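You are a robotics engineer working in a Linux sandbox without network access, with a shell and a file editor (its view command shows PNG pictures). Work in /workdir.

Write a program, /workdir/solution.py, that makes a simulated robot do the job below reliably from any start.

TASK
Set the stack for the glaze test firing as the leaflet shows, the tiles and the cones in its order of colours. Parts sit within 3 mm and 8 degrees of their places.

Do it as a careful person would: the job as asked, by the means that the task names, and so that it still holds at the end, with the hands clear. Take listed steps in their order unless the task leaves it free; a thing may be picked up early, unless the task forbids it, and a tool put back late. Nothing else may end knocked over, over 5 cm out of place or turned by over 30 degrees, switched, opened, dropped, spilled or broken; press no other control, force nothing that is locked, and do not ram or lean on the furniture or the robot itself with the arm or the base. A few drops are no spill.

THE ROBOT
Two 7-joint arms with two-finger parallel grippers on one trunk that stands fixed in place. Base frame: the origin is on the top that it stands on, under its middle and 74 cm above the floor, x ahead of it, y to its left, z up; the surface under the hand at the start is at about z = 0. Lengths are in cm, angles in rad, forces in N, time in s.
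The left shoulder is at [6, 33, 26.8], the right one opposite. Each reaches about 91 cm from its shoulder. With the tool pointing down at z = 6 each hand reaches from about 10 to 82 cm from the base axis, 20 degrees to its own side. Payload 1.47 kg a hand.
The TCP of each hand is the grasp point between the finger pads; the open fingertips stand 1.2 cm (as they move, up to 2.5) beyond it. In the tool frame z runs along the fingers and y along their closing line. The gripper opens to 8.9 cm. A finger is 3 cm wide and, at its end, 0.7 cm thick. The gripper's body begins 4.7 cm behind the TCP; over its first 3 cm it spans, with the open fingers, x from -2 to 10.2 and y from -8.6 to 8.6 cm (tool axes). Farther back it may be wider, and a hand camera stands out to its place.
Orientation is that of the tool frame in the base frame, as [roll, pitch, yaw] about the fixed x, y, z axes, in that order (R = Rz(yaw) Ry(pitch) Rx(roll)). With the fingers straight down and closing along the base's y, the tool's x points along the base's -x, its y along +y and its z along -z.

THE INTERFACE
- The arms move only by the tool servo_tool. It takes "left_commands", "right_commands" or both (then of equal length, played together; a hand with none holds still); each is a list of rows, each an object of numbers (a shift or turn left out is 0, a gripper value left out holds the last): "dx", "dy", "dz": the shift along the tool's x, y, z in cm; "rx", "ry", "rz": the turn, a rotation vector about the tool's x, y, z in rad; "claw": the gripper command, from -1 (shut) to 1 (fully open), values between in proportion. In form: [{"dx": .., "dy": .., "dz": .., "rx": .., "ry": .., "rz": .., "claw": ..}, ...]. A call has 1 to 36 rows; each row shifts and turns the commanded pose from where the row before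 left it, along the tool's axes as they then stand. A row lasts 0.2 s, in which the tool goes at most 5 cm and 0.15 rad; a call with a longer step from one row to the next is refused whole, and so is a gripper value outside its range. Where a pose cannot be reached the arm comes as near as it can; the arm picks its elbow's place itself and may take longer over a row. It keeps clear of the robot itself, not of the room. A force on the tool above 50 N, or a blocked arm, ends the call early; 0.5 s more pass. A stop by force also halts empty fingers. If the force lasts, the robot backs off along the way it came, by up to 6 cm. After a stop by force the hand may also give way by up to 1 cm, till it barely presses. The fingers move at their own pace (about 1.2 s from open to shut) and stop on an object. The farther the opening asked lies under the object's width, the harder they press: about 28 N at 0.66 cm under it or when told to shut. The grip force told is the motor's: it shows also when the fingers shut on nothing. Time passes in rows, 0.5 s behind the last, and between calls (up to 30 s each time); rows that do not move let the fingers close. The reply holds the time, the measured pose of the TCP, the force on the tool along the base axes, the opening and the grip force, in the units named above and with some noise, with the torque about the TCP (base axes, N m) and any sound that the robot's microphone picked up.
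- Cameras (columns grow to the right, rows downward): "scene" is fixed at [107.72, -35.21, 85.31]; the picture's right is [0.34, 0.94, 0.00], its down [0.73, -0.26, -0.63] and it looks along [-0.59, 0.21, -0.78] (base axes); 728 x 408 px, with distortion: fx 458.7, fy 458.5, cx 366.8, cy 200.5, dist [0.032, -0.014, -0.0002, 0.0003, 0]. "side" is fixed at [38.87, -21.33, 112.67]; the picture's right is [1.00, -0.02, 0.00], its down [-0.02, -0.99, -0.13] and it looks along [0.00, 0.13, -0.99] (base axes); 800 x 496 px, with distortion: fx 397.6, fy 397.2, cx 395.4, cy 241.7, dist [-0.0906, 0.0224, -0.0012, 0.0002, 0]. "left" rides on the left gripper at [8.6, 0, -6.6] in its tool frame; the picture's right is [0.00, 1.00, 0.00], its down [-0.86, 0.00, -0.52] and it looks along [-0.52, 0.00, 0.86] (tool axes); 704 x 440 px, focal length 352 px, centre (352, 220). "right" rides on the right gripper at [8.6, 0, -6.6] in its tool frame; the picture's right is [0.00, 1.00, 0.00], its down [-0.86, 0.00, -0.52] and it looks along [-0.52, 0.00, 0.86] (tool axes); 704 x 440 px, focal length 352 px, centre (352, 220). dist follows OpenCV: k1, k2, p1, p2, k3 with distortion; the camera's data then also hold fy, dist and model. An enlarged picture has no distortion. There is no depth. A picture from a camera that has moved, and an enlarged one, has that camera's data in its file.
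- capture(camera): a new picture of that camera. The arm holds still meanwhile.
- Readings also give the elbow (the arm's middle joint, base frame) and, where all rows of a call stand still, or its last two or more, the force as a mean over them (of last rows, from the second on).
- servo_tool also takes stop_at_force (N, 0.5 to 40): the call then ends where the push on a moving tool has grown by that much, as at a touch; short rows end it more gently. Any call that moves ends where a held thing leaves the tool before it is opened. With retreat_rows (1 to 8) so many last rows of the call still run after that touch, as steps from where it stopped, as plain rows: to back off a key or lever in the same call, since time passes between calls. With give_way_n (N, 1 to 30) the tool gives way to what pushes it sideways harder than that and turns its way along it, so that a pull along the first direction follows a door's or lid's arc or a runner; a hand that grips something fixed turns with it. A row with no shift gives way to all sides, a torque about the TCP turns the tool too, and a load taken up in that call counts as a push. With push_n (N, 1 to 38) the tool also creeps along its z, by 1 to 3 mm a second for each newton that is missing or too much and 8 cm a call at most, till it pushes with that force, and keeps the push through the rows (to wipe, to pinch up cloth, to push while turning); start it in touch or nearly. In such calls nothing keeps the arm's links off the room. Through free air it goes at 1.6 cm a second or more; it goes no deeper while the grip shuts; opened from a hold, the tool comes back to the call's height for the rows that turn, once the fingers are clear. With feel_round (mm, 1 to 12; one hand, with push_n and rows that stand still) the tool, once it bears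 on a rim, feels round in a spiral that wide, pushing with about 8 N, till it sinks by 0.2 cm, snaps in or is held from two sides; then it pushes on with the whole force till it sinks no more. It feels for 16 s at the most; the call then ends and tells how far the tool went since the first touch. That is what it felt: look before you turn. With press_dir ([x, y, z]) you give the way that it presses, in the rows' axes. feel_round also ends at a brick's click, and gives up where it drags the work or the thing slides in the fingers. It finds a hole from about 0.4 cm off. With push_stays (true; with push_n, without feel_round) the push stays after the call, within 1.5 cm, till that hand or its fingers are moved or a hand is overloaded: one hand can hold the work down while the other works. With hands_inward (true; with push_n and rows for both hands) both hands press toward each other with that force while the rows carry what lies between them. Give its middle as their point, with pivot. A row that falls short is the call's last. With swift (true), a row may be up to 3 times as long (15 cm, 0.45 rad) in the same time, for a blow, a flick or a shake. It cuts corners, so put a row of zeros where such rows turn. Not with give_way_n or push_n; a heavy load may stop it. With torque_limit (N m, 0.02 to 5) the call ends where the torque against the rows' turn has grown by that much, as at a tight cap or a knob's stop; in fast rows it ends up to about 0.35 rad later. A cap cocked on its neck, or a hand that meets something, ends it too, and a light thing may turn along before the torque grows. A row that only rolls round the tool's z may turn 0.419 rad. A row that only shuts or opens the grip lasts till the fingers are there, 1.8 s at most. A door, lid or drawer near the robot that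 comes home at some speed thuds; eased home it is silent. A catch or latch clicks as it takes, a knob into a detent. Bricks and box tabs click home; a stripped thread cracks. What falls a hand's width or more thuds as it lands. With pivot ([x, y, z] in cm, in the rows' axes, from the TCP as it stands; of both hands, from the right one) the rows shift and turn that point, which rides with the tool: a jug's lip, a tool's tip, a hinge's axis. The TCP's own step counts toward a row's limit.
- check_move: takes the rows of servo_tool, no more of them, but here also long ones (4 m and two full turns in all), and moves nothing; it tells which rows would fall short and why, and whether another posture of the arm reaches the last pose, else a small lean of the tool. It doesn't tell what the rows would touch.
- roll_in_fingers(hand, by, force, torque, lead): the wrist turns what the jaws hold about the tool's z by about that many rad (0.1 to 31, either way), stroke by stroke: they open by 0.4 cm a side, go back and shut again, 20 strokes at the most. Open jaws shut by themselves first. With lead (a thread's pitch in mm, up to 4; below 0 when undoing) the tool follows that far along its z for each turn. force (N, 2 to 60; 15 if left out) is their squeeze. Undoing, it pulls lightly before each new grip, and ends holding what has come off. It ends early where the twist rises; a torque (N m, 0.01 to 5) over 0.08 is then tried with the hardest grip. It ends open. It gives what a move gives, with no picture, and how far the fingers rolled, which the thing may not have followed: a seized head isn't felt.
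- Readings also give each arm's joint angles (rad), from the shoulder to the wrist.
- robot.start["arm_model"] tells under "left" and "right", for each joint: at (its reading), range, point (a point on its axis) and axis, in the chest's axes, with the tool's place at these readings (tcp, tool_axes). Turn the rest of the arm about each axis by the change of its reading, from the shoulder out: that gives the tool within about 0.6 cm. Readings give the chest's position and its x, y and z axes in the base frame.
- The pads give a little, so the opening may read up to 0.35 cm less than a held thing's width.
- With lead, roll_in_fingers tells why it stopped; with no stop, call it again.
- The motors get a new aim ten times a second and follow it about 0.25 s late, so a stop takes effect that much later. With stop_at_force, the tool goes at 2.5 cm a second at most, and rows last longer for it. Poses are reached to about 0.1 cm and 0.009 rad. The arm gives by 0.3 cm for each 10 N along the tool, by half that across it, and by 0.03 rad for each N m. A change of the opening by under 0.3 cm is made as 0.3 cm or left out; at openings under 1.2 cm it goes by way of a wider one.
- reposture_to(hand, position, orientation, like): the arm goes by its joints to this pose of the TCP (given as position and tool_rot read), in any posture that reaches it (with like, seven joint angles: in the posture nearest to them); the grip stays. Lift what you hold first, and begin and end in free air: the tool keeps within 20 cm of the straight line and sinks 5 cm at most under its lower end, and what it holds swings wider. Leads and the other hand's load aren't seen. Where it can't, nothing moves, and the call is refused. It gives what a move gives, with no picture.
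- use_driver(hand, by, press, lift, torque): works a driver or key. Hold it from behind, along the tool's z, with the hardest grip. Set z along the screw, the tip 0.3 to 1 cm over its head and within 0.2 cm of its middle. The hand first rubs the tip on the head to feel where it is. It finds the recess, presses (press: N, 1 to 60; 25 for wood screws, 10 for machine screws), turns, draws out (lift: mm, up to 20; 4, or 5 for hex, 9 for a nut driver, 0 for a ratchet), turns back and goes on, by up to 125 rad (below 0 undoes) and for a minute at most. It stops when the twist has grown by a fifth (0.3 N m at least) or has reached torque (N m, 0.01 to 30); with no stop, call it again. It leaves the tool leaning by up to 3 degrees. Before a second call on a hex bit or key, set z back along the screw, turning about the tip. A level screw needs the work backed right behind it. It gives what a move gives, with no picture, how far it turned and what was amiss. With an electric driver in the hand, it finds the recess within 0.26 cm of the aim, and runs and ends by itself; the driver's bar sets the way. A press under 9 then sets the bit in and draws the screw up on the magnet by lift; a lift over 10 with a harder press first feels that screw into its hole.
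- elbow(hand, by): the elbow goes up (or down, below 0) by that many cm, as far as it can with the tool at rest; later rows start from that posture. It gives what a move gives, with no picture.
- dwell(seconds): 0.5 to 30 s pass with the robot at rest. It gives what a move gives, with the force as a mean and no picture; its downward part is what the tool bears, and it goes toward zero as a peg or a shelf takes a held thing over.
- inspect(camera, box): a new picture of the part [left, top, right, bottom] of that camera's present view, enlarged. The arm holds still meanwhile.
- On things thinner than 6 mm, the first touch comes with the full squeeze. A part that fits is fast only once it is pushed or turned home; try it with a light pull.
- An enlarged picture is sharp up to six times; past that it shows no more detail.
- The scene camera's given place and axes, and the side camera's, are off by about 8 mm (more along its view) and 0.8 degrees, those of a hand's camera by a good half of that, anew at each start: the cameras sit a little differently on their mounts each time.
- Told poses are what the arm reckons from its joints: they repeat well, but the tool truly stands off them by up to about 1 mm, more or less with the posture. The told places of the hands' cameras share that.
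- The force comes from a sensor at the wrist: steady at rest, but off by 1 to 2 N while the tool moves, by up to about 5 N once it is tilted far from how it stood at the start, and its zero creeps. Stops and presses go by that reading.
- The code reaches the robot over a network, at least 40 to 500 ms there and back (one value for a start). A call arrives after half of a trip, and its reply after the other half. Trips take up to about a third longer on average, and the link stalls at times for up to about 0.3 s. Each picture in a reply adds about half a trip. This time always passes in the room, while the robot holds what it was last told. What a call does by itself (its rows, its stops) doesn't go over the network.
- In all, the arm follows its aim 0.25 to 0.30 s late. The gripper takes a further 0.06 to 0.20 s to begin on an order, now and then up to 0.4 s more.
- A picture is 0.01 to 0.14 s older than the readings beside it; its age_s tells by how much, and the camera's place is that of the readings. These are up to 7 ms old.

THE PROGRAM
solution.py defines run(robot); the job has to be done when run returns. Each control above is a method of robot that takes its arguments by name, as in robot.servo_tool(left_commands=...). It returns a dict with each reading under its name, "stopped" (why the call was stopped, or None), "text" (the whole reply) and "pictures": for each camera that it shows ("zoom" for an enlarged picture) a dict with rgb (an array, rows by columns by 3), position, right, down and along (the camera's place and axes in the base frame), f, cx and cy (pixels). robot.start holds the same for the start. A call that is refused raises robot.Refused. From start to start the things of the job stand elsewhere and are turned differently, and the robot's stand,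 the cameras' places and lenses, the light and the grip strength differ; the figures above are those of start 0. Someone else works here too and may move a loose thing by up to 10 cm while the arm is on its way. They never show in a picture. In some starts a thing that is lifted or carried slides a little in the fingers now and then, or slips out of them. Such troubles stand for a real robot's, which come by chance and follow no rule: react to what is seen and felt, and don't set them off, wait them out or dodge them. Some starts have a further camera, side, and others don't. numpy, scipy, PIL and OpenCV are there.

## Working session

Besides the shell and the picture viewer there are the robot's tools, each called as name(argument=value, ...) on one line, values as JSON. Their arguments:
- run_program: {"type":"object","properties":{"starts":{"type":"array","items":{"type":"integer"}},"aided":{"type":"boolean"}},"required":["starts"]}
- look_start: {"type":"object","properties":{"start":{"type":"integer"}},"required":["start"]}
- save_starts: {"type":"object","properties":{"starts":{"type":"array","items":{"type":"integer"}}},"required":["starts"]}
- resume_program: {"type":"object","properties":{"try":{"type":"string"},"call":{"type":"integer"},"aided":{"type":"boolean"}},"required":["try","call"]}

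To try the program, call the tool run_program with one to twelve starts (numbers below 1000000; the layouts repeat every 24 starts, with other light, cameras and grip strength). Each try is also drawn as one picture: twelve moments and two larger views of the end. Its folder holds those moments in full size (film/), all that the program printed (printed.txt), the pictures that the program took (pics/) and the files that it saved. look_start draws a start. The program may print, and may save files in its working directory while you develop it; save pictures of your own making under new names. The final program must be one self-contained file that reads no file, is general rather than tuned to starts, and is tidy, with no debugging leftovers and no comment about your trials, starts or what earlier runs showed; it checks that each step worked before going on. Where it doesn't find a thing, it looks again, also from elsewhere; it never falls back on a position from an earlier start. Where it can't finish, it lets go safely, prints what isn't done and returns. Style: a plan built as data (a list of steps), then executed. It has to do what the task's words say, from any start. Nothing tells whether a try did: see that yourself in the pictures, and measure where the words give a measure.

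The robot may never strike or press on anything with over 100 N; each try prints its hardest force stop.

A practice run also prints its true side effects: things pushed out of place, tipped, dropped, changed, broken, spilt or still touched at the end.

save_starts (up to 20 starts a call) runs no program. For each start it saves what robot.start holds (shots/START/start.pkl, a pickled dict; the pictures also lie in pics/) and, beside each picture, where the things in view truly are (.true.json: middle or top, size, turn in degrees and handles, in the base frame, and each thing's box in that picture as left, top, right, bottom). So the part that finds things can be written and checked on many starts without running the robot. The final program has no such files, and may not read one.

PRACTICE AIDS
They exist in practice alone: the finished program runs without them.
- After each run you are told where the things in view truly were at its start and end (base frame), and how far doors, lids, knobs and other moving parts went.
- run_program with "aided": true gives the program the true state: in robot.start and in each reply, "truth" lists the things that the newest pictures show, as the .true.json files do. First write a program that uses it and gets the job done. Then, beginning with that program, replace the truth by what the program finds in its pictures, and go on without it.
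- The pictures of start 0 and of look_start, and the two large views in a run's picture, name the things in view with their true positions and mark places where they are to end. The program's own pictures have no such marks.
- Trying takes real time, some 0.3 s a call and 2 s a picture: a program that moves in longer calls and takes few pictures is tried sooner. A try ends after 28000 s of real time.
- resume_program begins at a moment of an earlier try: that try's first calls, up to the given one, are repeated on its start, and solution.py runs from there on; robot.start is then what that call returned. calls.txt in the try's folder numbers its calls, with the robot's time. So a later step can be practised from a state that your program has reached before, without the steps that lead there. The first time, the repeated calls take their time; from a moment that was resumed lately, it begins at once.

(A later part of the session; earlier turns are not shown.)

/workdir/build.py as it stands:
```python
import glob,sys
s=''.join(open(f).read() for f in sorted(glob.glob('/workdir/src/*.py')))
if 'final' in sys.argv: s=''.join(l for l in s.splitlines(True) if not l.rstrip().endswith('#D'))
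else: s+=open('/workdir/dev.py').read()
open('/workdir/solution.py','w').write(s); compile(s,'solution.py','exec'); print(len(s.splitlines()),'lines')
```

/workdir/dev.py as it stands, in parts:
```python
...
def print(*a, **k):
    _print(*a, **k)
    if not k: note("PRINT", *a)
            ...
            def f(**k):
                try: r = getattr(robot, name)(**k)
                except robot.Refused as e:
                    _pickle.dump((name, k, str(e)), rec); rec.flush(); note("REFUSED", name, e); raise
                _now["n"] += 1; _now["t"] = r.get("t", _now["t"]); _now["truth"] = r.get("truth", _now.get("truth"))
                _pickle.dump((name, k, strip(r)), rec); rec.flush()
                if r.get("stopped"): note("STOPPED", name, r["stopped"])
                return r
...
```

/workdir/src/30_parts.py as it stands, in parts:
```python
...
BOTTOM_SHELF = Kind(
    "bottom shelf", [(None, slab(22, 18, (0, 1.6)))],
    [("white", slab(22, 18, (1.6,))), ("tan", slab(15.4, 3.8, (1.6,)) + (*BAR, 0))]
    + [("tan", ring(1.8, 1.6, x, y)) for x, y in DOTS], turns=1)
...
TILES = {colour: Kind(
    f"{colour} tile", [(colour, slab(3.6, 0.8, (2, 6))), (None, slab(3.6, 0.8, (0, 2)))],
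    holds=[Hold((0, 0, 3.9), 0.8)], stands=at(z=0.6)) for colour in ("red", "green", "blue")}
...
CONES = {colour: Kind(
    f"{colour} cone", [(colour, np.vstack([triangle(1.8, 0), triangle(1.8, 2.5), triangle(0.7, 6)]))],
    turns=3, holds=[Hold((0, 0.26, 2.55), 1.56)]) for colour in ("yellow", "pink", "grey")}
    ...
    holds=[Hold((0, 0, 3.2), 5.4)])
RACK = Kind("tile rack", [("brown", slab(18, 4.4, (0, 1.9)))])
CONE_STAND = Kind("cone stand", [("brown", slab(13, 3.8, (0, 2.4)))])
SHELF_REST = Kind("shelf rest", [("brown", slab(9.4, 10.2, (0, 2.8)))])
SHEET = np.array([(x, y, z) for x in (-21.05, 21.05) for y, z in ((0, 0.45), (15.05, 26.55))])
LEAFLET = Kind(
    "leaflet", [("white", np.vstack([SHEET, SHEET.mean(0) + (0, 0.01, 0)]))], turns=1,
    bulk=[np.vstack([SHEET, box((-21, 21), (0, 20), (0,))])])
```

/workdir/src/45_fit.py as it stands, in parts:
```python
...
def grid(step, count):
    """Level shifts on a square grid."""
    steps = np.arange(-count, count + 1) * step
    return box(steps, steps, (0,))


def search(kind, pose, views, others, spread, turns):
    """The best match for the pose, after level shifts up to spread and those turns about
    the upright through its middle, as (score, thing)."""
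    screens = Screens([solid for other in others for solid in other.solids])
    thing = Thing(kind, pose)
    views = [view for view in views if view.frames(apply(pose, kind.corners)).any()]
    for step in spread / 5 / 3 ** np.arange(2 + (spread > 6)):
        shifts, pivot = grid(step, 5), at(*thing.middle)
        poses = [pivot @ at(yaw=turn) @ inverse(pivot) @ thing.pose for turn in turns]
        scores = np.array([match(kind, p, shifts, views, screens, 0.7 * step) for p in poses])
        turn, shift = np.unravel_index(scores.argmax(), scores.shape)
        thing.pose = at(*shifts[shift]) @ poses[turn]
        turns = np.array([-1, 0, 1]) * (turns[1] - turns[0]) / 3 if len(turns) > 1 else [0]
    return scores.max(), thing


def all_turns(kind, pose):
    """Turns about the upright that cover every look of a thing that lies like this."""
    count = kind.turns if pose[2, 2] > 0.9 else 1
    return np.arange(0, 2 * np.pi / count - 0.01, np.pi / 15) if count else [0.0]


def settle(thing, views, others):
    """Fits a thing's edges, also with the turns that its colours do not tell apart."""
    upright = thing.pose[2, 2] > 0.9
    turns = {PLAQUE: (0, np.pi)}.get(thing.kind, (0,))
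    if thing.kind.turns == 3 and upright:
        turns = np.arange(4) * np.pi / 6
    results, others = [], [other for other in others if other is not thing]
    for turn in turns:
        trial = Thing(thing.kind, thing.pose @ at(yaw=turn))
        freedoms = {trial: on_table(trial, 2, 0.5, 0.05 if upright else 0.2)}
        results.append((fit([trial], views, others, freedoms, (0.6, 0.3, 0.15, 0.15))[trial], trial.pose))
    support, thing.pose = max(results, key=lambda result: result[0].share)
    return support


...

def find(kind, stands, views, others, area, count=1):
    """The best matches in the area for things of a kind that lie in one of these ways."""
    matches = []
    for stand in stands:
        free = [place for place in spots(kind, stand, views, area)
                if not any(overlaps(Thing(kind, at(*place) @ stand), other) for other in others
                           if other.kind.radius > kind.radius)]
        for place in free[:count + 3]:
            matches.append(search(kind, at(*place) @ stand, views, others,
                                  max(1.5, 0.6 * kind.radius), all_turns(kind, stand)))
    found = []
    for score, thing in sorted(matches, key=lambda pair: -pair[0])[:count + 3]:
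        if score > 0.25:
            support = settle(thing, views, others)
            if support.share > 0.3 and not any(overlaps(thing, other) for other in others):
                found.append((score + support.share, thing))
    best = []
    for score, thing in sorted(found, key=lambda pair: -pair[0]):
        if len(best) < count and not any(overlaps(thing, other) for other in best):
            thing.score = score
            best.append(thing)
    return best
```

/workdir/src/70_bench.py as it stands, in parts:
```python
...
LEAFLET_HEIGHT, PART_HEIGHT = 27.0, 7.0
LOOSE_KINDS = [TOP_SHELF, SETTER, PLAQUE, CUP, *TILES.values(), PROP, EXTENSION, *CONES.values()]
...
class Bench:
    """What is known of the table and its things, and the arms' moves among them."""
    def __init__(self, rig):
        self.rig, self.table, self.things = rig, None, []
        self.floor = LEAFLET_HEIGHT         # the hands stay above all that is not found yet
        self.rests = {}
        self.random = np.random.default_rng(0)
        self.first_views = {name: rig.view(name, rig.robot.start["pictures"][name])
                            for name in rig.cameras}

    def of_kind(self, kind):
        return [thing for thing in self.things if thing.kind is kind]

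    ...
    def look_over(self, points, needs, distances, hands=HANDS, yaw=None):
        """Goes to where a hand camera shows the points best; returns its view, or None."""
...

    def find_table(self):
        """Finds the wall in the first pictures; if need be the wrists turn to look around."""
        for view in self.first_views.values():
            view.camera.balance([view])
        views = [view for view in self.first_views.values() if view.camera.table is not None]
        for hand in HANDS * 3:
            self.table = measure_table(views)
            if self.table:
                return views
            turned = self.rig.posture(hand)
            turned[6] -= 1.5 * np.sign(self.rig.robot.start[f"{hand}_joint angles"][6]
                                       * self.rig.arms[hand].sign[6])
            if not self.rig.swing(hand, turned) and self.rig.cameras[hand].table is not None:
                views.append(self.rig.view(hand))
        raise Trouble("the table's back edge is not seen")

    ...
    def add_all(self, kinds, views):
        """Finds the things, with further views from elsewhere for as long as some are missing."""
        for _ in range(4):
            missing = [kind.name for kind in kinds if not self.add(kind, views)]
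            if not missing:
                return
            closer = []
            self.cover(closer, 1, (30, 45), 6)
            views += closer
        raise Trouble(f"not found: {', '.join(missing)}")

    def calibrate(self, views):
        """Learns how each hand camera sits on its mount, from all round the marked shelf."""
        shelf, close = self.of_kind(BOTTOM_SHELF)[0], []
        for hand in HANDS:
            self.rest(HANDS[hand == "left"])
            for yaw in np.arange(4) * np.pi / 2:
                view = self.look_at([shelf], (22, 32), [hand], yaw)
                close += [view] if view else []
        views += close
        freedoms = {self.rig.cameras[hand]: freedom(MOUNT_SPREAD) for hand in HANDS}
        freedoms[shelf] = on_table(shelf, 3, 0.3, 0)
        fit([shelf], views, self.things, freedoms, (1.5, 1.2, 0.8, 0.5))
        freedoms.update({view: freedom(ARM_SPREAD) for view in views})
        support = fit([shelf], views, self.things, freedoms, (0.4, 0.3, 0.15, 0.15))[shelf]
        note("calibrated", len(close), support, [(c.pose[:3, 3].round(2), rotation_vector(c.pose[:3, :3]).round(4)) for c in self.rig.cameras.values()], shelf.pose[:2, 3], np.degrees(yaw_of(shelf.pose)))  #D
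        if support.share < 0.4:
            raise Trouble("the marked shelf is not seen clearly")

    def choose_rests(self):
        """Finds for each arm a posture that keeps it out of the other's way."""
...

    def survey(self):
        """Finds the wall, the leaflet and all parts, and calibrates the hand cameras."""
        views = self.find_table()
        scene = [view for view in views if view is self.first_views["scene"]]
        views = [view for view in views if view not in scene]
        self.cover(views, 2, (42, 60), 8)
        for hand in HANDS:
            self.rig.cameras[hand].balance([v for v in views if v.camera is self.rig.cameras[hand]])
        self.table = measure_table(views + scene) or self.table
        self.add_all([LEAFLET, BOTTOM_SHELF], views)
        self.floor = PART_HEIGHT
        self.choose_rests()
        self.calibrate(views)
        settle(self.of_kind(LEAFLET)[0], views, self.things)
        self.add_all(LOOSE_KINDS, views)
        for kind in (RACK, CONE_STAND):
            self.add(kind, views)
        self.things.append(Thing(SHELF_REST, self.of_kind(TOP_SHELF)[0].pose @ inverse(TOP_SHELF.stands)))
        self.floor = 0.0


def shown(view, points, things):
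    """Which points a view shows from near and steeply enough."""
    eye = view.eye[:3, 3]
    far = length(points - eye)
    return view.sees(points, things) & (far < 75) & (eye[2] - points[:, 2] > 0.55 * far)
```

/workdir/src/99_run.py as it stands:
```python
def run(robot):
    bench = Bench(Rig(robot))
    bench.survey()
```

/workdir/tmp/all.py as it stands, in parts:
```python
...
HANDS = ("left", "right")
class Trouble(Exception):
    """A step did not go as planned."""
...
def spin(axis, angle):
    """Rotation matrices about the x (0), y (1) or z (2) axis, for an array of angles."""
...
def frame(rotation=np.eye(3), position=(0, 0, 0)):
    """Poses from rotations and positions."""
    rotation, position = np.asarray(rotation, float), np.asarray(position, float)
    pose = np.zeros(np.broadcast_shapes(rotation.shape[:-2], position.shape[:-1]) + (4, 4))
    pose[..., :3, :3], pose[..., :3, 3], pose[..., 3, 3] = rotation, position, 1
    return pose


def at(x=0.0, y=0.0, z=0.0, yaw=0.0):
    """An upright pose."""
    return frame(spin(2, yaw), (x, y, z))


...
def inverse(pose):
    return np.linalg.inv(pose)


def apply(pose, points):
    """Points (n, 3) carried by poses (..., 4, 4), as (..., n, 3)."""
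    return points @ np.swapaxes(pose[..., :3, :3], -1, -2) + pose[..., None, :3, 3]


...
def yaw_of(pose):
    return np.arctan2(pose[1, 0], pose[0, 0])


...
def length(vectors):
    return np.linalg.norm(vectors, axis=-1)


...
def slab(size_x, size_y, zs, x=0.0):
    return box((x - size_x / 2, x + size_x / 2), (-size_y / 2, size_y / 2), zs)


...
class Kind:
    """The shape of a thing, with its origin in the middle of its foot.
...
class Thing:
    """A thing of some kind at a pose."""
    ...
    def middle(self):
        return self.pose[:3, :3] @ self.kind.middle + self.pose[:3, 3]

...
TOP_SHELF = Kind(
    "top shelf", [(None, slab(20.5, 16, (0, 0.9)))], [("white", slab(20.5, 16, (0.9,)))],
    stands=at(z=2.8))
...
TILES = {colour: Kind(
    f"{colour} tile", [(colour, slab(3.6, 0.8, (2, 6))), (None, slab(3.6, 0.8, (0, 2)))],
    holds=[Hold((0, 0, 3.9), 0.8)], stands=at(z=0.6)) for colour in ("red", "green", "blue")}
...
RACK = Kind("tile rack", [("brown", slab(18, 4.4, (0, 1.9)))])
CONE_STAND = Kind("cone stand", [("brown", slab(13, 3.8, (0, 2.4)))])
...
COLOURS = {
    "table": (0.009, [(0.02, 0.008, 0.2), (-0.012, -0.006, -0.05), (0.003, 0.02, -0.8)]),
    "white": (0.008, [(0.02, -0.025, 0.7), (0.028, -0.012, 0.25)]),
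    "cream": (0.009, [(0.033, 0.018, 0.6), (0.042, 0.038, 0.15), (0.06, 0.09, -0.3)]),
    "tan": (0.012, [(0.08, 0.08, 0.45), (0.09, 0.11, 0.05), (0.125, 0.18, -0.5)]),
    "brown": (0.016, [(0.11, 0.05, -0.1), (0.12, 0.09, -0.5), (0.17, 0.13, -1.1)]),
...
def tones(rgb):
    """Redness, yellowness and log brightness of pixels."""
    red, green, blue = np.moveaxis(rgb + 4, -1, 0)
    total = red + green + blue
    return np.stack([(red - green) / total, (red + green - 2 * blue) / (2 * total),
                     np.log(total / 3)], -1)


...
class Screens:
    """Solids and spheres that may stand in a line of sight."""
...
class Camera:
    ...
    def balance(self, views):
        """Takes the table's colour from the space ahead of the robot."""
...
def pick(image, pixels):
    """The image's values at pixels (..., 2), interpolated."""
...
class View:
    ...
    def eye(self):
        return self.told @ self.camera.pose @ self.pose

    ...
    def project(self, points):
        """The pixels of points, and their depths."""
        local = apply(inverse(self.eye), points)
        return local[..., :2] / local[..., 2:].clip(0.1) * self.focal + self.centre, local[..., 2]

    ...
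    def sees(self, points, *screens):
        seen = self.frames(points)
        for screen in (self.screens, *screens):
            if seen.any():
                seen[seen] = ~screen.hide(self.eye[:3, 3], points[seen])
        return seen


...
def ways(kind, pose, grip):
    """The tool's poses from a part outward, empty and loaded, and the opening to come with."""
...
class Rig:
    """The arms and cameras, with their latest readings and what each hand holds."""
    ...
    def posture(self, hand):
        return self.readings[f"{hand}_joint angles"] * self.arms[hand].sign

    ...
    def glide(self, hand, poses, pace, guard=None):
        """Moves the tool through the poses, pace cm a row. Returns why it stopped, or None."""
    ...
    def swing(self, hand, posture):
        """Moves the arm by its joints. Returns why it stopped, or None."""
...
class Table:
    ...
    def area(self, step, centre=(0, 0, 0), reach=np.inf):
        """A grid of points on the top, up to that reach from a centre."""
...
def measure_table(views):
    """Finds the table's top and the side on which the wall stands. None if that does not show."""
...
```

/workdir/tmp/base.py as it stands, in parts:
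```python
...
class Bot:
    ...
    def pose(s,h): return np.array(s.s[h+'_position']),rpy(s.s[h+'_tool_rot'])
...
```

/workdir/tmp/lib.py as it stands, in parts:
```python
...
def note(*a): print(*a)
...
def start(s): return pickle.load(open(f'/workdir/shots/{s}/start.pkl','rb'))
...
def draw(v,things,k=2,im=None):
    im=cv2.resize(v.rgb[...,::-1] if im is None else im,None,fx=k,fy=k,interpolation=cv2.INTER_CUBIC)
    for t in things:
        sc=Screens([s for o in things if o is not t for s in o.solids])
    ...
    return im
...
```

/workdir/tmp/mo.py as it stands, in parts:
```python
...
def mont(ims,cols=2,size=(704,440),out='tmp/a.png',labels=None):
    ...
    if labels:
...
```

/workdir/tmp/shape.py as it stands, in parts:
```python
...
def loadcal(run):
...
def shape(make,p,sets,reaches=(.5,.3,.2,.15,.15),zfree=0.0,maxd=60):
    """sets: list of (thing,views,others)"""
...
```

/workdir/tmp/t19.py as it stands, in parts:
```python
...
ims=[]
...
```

View /workdir/tmp/a.png

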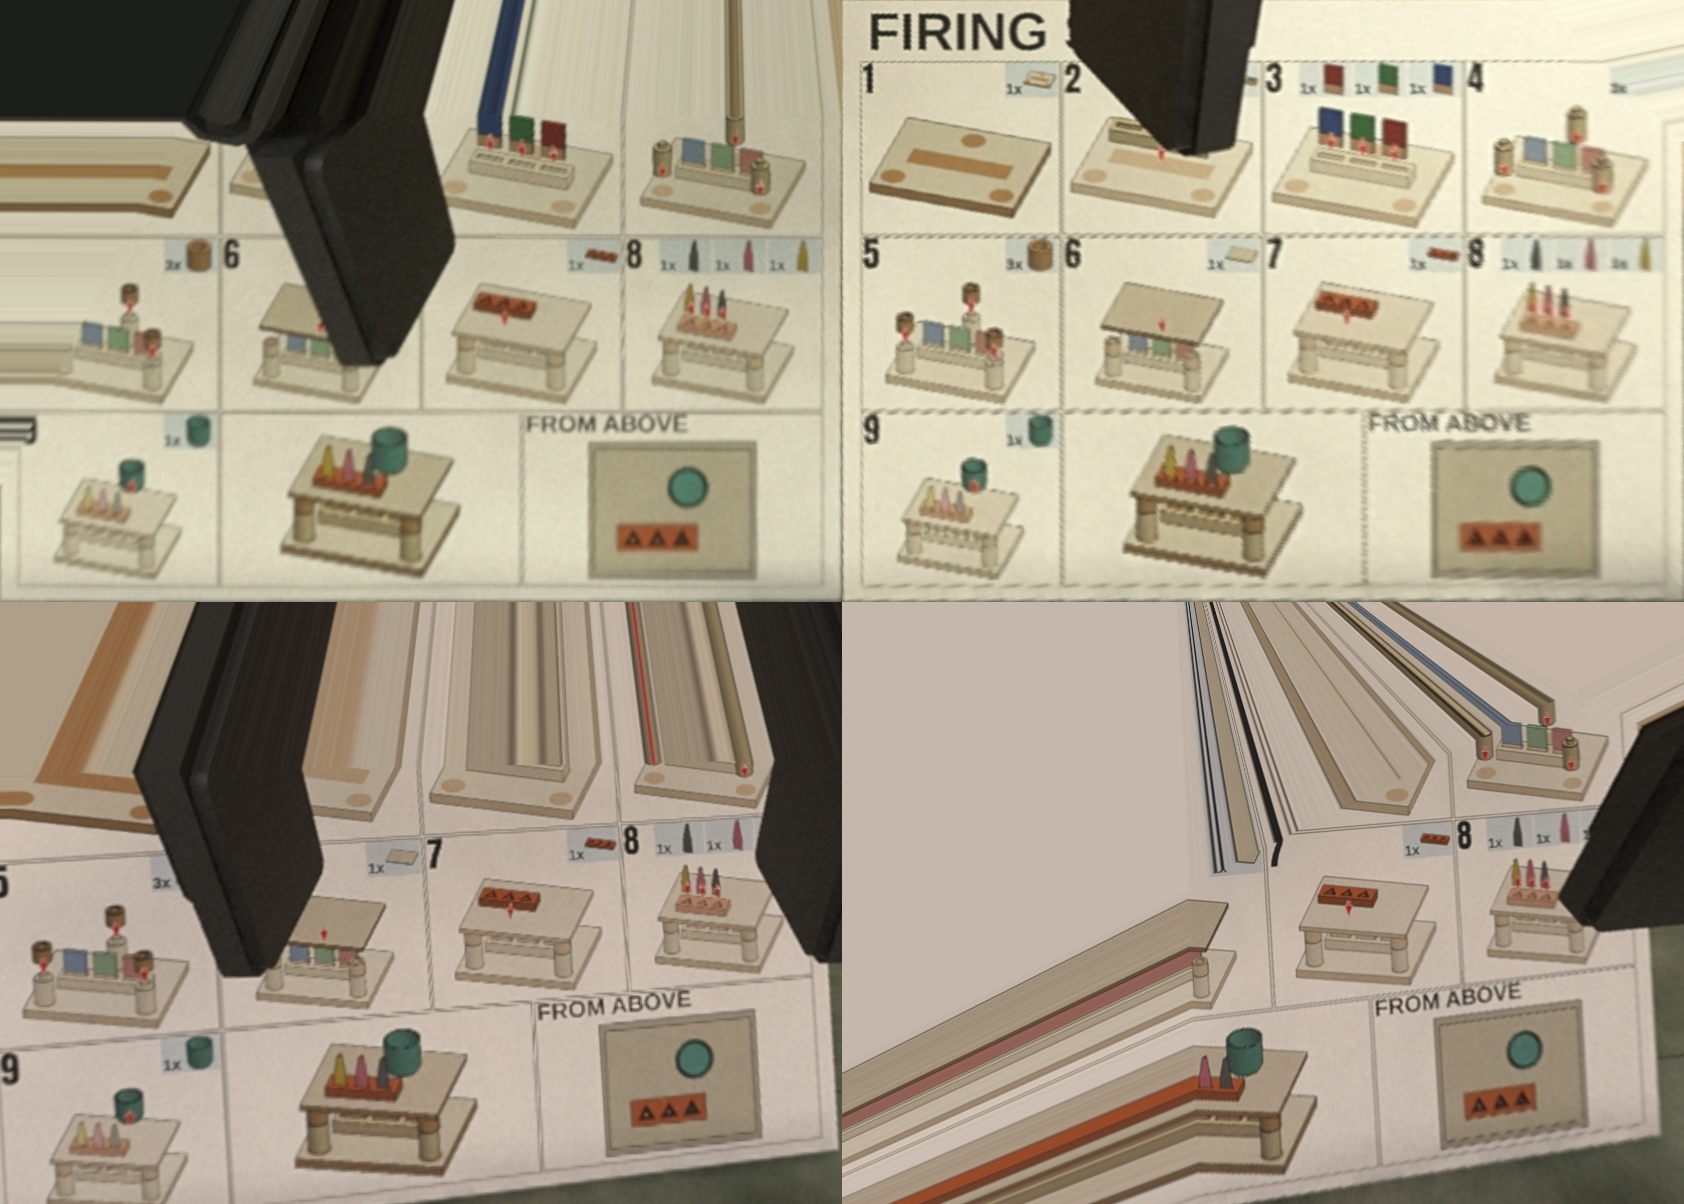

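```bash
cd /workdir && python - <<'EOF'
s=open('src/45_fit.py').read()
s=s.replace("turns = np.array([-1, 0, 1]) * (turns[1] - turns[0]) / 3 if len(turns) > 1 else [0]","turns = np.arange(-2, 3) * (turns[1] - turns[0]) / 2.5 if len(turns) > 1 else [0]")
open('src/45_fit.py','w').write(s)
EOF
python tmp/t19.py
cat > tmp/t14.py <<'EOF'
from shape import *
D=[loadcal(r) for r in ('008_start5','008_start21')]
S={};TB=[];ims=[]
for rig,views,TT in D:
    tb=measure_table(views); area=tb.area(.5)
    tl=[t for t in TT if t.kind in TILES.values()]
    rack=Thing(RACK,at(*np.mean([t.pose[:2,3] for t in tl],0),0,yaw_of(tl[0].pose)));print(settle(rack,views,TT));TT.append(rack)
    S.setdefault(RACK,[]).append((rack,views,TT))
    top=[t for t in TT if t.kind is TOP_SHELF][0]
    for k in (CONE_STAND,):
        t=time.time();f=find(k,[at()],views,TT,area);print(k.name,[(x.pose[:3,3],np.degrees(yaw_of(x.pose)),x.score) for x in f],time.time()-t)
        TT+=f;S.setdefault(k,[]).append((f[0],views,TT))
shape(lambda a,b,h:Kind("rack",[("brown",slab(a,b,(0,h)))]),[18,4.4,1.9],S[RACK])
shape(lambda a,b,h:Kind("stand",[("brown",slab(a,b,(0,h)))]),[13,3.8,2.4],S[CONE_STAND])
shape(lambda a,b,h,g:Kind("tile",[('red',slab(a,b,(g,h))),(None,slab(a,b,(0,g)))]),[3.6,.8,6,2],[(t,v,TT) for _,v,TT in D for t in TT if t.kind is TILES['red']])
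for rig,views,TT in D:
    for k in ('rack','stand'):
        th=[t for t in TT if t.kind.name==k][0]
        for v in sorted(views,key=lambda v:-v.sees(apply(th.pose,th.kind.edges.points)).mean()/length(v.eye[:3,3]-th.middle))[:2]:
            im=draw(v,TT,4);u=(v.project(th.middle[None])[0][0]*4).astype(int)
            ims.append(cv2.getRectSubPix(im,(900,600),tuple(map(float,u))))
mont(ims,4,(480,320))
EOF
python tmp/t14.py
```

```text
table 0.0 [ -7. -69.] [76. 69.] [3030, 0, 0, 0]
2 [(0.8, 50.0, -4.0, -90.0)]
4 [(0.81, 50.0, -4.0, -90.0)]
6 [(0.81, 50.0, -4.0, -90.0)]
10 [(0.82, 50.2, -3.9, -90.0)]
Support(share=0.9251980085923835, count=996) [50.216 -3.915  0.026]
table 90.0 [ -37. -109.] [46. 29.] [3797, 0, 0, 0]
2 [(0.62, 46.0, 21.4, 2.0)]
4 [(0.6, 46.7, 21.3, 4.0)]
6 [(0.84, 46.0, 21.6, 1.0)]
10 [(0.67, 44.8, 21.7, -0.0)]
Support(share=0.7085128586663209, count=1151) [45.02  21.911 -0.023]
table 0.0 [ -7. -69.] [76. 69.] [3030, 0, 0, 0]
Support(share=0.8613618170361397, count=2144)
cone stand [(array([ 22.974, -35.029,  -0.56 ]), 89.95354803931954, 1.2426427108325737)] 1.5839450359344482
table 90.0 [ -37. -109.] [46. 29.] [3797, 0, 0, 0]
Support(share=0.8547788792244779, count=2486)
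cone stand [(array([75.088, -7.002,  0.012]), -0.02406266553302585, 1.045545064927898)] 1.5254547595977783
rack [17.977  4.473  1.92 ] +- [0.015 0.008 0.013] share 0.878 3977
stand [12.945  3.777  2.331] +- [0.021 0.009 0.013] share 0.656 3397
tile [3.504 0.733 5.89  2.149] +- [0.014 0.01  0.019 0.021] share 0.845 3051
```

View /workdir/tmp/a.png

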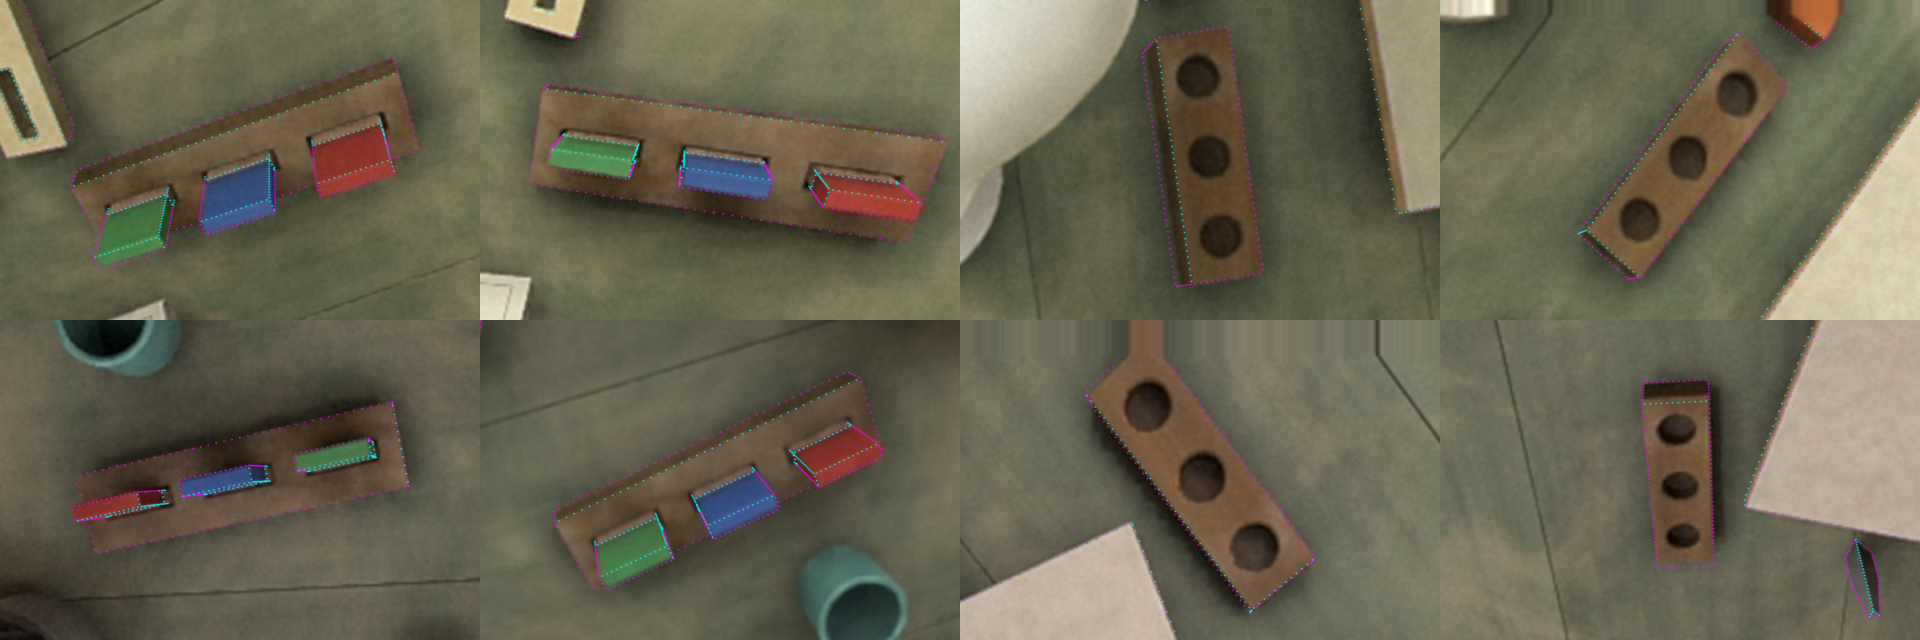

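```bash
cd /workdir && python - <<'EOF'
s=open('src/30_parts.py').read()
s=s.replace("[(colour, slab(3.6, 0.8, (2, 6))), (None, slab(3.6, 0.8, (0, 2)))]","[(colour, slab(3.55, 0.77, (2.15, 5.95))), (None, slab(3.55, 0.77, (0, 2.15)))]")
s=s.replace("slab(18, 4.4, (0, 1.9))","slab(18, 4.5, (0, 1.9))")
s=s.replace("slab(13, 3.8, (0, 2.4))","slab(13, 3.8, (0, 2.3))")
open('src/30_parts.py','w').write(s)

s=open('src/45_fit.py').read()
s=s.replace('''def find(kind, stands, views, others, area, count=1):
    """The best matches in the area for things of a kind that lie in one of these ways."""''','''def find(kind, stands, views, others, area, count=1, turns=None):
    """The best matches in the area for things of a kind that lie in one of these ways."""''')
s=s.replace('''            matches.append(search(kind, at(*place) @ stand, views, others,
                                  max(1.5, 0.6 * kind.radius), all_turns(kind, stand)))''','''            matches.append(search(kind, at(*place) @ stand, views, others,
                                  max(1.5, 0.6 * kind.radius), turns or all_turns(kind, stand)))''')
s=s.replace("            thing.score = score\n","            thing.score = score  #D\n")
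s=s.replace('''    results, others = [], [other for other in others if other is not thing]
''','''    results, others = [], [other for other in others if other is not thing]
    reaches = [reach for reach in (2, 1.2, 0.6, 0.3, 0.15, 0.15) if reach < max(1, thing.kind.radius / 10)]
''')
s=s.replace("freedoms, (0.6, 0.3, 0.15, 0.15))[trial]","freedoms, reaches)[trial]")
open('src/45_fit.py','w').write(s)

s=open('src/70_bench.py').read()
a=s.index("    def find_table(self):"); b=s.index("    def calibrate(self, views):")
s=s[:a]+'''    def measure_table(self):
        """Balances the cameras and measures the table from all views so far."""
        for camera in self.rig.cameras.values():
            camera.balance([view for view in self.views if view.camera is camera])
        views = [view for view in self.views if view.camera.table is not None]
        self.table = measure_table(views) or self.table
        return self.table

    def hand_views(self):
        return [view for view in self.views if view.camera is not self.rig.cameras["scene"]
                and view.camera.table is not None]

    def find_wall(self):
        """Finds the wall in the first pictures; if need be the wrists turn to look around."""
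        for hand in HANDS:
            tool = self.rig.tool(hand)
            if tool[2, 3] < self.floor + 5:
                self.rig.glide(hand, [at(z=self.floor + 5 - tool[2, 3]) @ tool], 3)
        turns = {hand: -1.5 * np.sign(self.rig.posture(hand)[6]) for hand in HANDS}
        for hand in HANDS * 3:
            if self.measure_table():
                return
            self.rig.swing(hand, self.rig.posture(hand) + np.eye(7)[6] * turns[hand])
            self.views.append(self.rig.view(hand))
        raise Trouble("the table's back edge is not seen")

    def cover(self, views, times, distances, most, area=None):
        """Adds views until an area, or all of the table within reach, is seen so many times."""
        left = np.inf
        for _ in range(most):
            points = (self.table.area(3) if area is None else area).reshape(-1, 3) + (0, 0, 2)
            reach = np.min([length(points - arm.shoulder) for arm in self.rig.arms.values()], 0)
            weights = (reach < 105) / (1 + (length(points - (40, 0, 0)) / 60) ** 6)
            things = Screens([solid for thing in self.of_kind(LEAFLET) for solid in thing.solids])
            count = sum((shown(view, points, things) for view in views), np.zeros(len(points)))
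            needs = weights * (count < times) * 0.4 ** count / weights.sum()
            note("cover", len(views), round(needs.sum(), 3))  #D
            if needs.sum() < 0.04 or 0.2 > needs.sum() > left - 0.015:
                break
            left = needs.sum()
            view = self.look_over(points, needs, distances)
            if view:
                views.append(view)
                self.views.append(view)
            if not self.things:
                self.measure_table()
        return views

    def add(self, kind):
        """Finds as many things of a kind as are still missing. Returns whether all are there."""
        missing = kind.count - len(self.of_kind(kind))
        stand, turns = kind.stands, None
        if kind is LEAFLET:
            stand, turns = at(yaw=yaw_of(self.table.edge) - np.pi / 2), [-0.14, 0, 0.14]
        if missing:
            area = self.table.area(0.5 if kind.radius < 10 else 1.5)
            found = find(kind, [stand], self.hand_views(), self.things, area, missing, turns)
            note("add", kind.name, [(*t.pose[:3, 3].round(2), round(np.degrees(yaw_of(t.pose)), 1), round(t.score, 2)) for t in found])  #D
            self.things += found
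        return len(self.of_kind(kind)) == kind.count

    def add_all(self, kinds):
        """Finds the things, with further views from elsewhere for as long as some are missing."""
        for _ in range(4):
            missing = [kind.name for kind in kinds if not self.add(kind)]
            if not missing:
                return
            self.cover([], 1, (30, 45), 6)
        raise Trouble(f"not found: {', '.join(missing)}")

'''+s[b:]
s=s.replace('''    def calibrate(self, views):''','''    def calibrate(self):''')
s=s.replace('''        views += close
        freedoms =''','''        self.views += close
        views = self.hand_views()
        freedoms =''')
s=s.replace('''        self.first_views = {name: rig.view(name, rig.robot.start["pictures"][name])
                            for name in rig.cameras}
''','''        self.first_views = {name: rig.view(name, rig.robot.start["pictures"][name])
                            for name in rig.cameras}
        self.views = list(self.first_views.values())
''')
a=s.index("    def survey(self):"); b=s.index("def shown(")
s=s[:a]+'''    def add_furniture(self):
        """Adds what the parts sit on, and the empty stand for the cones."""
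        tiles = [self.of_kind(kind)[0].pose for kind in TILES.values()]
        rack = Thing(RACK, at(*np.median(tiles, 0)[:2, 3], yaw=yaw_of(tiles[0])))
        support = settle(rack, self.hand_views(), self.things)  #D
        note("rack", support)  #D
        rest = Thing(SHELF_REST, self.of_kind(TOP_SHELF)[0].pose @ inverse(TOP_SHELF.stands))
        self.things += [rack, rest]
        self.add(CONE_STAND)

    def read_order(self, kinds, places):
        """The order of colours in which the leaflet draws some parts at these places."""
        leaflet = self.of_kind(LEAFLET)[0]
        sheet = leaflet.pose @ SHEET_AXES
        points = apply(sheet, np.array([(x, y, -0.4) for x, y in places]))
        views = self.hand_views()
        for _ in range(5):
            order = drawn_order(kinds, apply(sheet, np.c_[places, (0, 0, 0)]), sheet, views)
            if order:
                return order
            view = self.look_over(points, np.ones(3), (22, 35), yaw=yaw_of(leaflet.pose) + np.pi / 2)
            views = [view] if view else []
        raise Trouble("the leaflet is not legible")

    def survey(self):
        """Finds the wall, the leaflet and all parts, and calibrates the hand cameras."""
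        self.find_wall()
        self.cover(self.hand_views(), 2, (42, 60), 9)
        self.add_all([LEAFLET, BOTTOM_SHELF])
        self.floor = PART_HEIGHT
        self.choose_rests()
        self.calibrate()
        support = settle(self.of_kind(LEAFLET)[0], self.hand_views(), self.things)  #D
        note("leaflet", support)  #D
        self.add_all(LOOSE_KINDS)
        self.add_furniture()
        self.floor = 0.0


def drawn_order(kinds, points, sheet, views):
    """The order of the kinds whose colours best match the points on a sheet, if it is plain."""
    hues = {colour: np.mean(COLOURS[colour][1], 0)[:2] for colour in kinds}
    mean = np.mean(list(hues.values()), 0)
    around = grid(0.08, 1) @ sheet[:3, :3].T
    scores = dict.fromkeys(itertools.permutations(kinds), 0.0)
    for view in views:
        rays = points - view.eye[:3, 3]
        sharpness = (rays @ sheet[:3, 2] / length(rays) ** 2).min() * view.focal[0]
        if sharpness > 6 and view.sees((points[:, None] + 8 * around).reshape(-1, 3)).all():
            rgb = pick(view.rgb, view.project(points[:, None] + around)[0]).mean(1)
            seen = tones(rgb / view.camera.table * 100)[:, :2]
            seen -= seen.mean(0)
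            for order in scores:
                wanted = np.array([hues[colour] - mean for colour in order])
                scores[order] = max(scores[order], np.sum(seen * wanted)
                                    / (np.linalg.norm(wanted) * (np.linalg.norm(seen) + 0.02)))
    note("order", {"".join(c[0] for c in o): round(s, 2) for o, s in scores.items()})  #D
    second, best = sorted(scores, key=scores.get)[-2:]
    plain = scores[best] > max(0.8, scores[second] + 0.1)
    return [kinds[colour] for colour in best] if plain else None


'''+s[b:]
open('src/70_bench.py','w').write(s)

s=open('src/30_parts.py').read()
s=s.rstrip('\n')+'''
# The sheet's axes from its top left corner, and where on it the tiles and cones are drawn.
SHEET_AXES = frame(spin(0, -2.094), SHEET[1])
DRAWN_TILES = [(24.4, 6.0), (26.0, 6.35), (27.6, 6.65)]
DRAWN_CONES = [(16.4, 23.3), (17.4, 23.45), (18.45, 23.6)]


'''
open('src/30_parts.py','w').write(s)
open('src/99_run.py','w').write('''def run(robot):
    bench = Bench(Rig(robot))
    try:
        bench.survey()
        note([k.name for k in bench.read_order(TILES, DRAWN_TILES) + bench.read_order(CONES, DRAWN_CONES)])
    finally:
        import pickle
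        pickle.dump(dict(things=[(t.kind.name, t.pose) for t in bench.things], table=bench.table and (bench.table.edge, bench.table.low, bench.table.high), rests=bench.rests, cams={n: (c.pose, c.table) for n, c in bench.rig.cameras.items()}, views=[v.pose for v in bench.views]), open("survey.pkl", "wb"))
''')
EOF
cat > tmp/t20.py <<'EOF'
from shape import *
print(apply(SHEET_AXES,np.array([(0,0,0),(42.1,0,0),(0,30.1,0),(0,0,1)])),SHEET)
for r in ('008_start5','008_start21'):
    rig,views,TT=loadcal(r)
    tb=measure_table(views)
    th=find(LEAFLET,[at(yaw=yaw_of(tb.edge)-np.pi/2)],views[:10],[],tb.area(1.5),1,[-.14,0,.14])[0]
    print(th.score,settle(th,views,TT),th.pose[:3,3])
    sheet=th.pose@SHEET_AXES
    for kinds,pl in ((TILES,DRAWN_TILES),(CONES,DRAWN_CONES)):
        for vv in (views[:10],views): print([k.name for k in drawn_order(kinds,apply(sheet,np.c_[pl,(0,0,0)]),sheet,vv) or []])
EOF
python tmp/t20.py; python build.py
```

```text
[[-21.05   15.05   26.55 ]
 [ 21.05   15.05   26.55 ]
 [-21.05    0.01    0.477]
 [-21.05   15.916  26.05 ]] [[-21.05   0.     0.45]
 [-21.05  15.05  26.55]
 [ 21.05   0.     0.45]
 [ 21.05  15.05  26.55]]
table 0.0 [ -7. -69.] [76. 69.] [3030, 0, 0, 0]
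1.715879637113982 Support(share=0.9256610998351249, count=994) [50.215 -3.915  0.032]
order {'rgb': 0.0, 'rbg': 0.0, 'grb': 0.0, 'gbr': 0.0, 'brg': 0.0, 'bgr': 0.0}
[]
order {'rgb': 0.0, 'rbg': 0.0, 'grb': 0.0, 'gbr': 0.55, 'brg': 0.0, 'bgr': 0.95}
['blue tile', 'green tile', 'red tile']
order {'ypg': 0.91, 'ygp': 0.34, 'pyg': 0.0, 'pgy': 0.0, 'gyp': 0.0, 'gpy': 0.0}
['yellow cone', 'pink cone', 'grey cone']
order {'ypg': 0.91, 'ygp': 0.34, 'pyg': 0.02, 'pgy': 0.0, 'gyp': 0.0, 'gpy': 0.0}
['yellow cone', 'pink cone', 'grey cone']
table 90.0 [ -37. -109.] [46. 29.] [3797, 0, 0, 0]
1.619495277566469 Support(share=0.9557239274097716, count=1139) [45.798 21.903  0.006]
order {'rgb': 0.0, 'rbg': 0.0, 'grb': 0.0, 'gbr': 0.0, 'brg': 0.0, 'bgr': 0.0}
[]
order {'rgb': 0.0, 'rbg': 0.0, 'grb': 0.0, 'gbr': 0.0, 'brg': 0.0, 'bgr': 0.0}
[]
order {'ypg': 0.92, 'ygp': 0.35, 'pyg': 0.01, 'pgy': 0.0, 'gyp': 0.0, 'gpy': 0.0}
['yellow cone', 'pink cone', 'grey cone']
order {'ypg': 0.92, 'ygp': 0.35, 'pyg': 0.03, 'pgy': 0.0, 'gyp': 0.0, 'gpy': 0.0}
['yellow cone', 'pink cone', 'grey cone']
1572 lines
```

```bash
cd /workdir && python - <<'EOF'
s=open('src/70_bench.py').read()
s=s.replace('''        support = settle(rack, self.hand_views(), self.things)  #D
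        note("rack", support)  #D
''','''        settle(rack, self.hand_views(), self.things)
''')
s=s.replace('''        support = settle(self.of_kind(LEAFLET)[0], self.hand_views(), self.things)  #D
        note("leaflet", support)  #D
''','''        settle(self.of_kind(LEAFLET)[0], self.hand_views(), self.things)
''')
open('src/70_bench.py','w').write(s)
EOF
python build.py
```

```text
1570 lines
```

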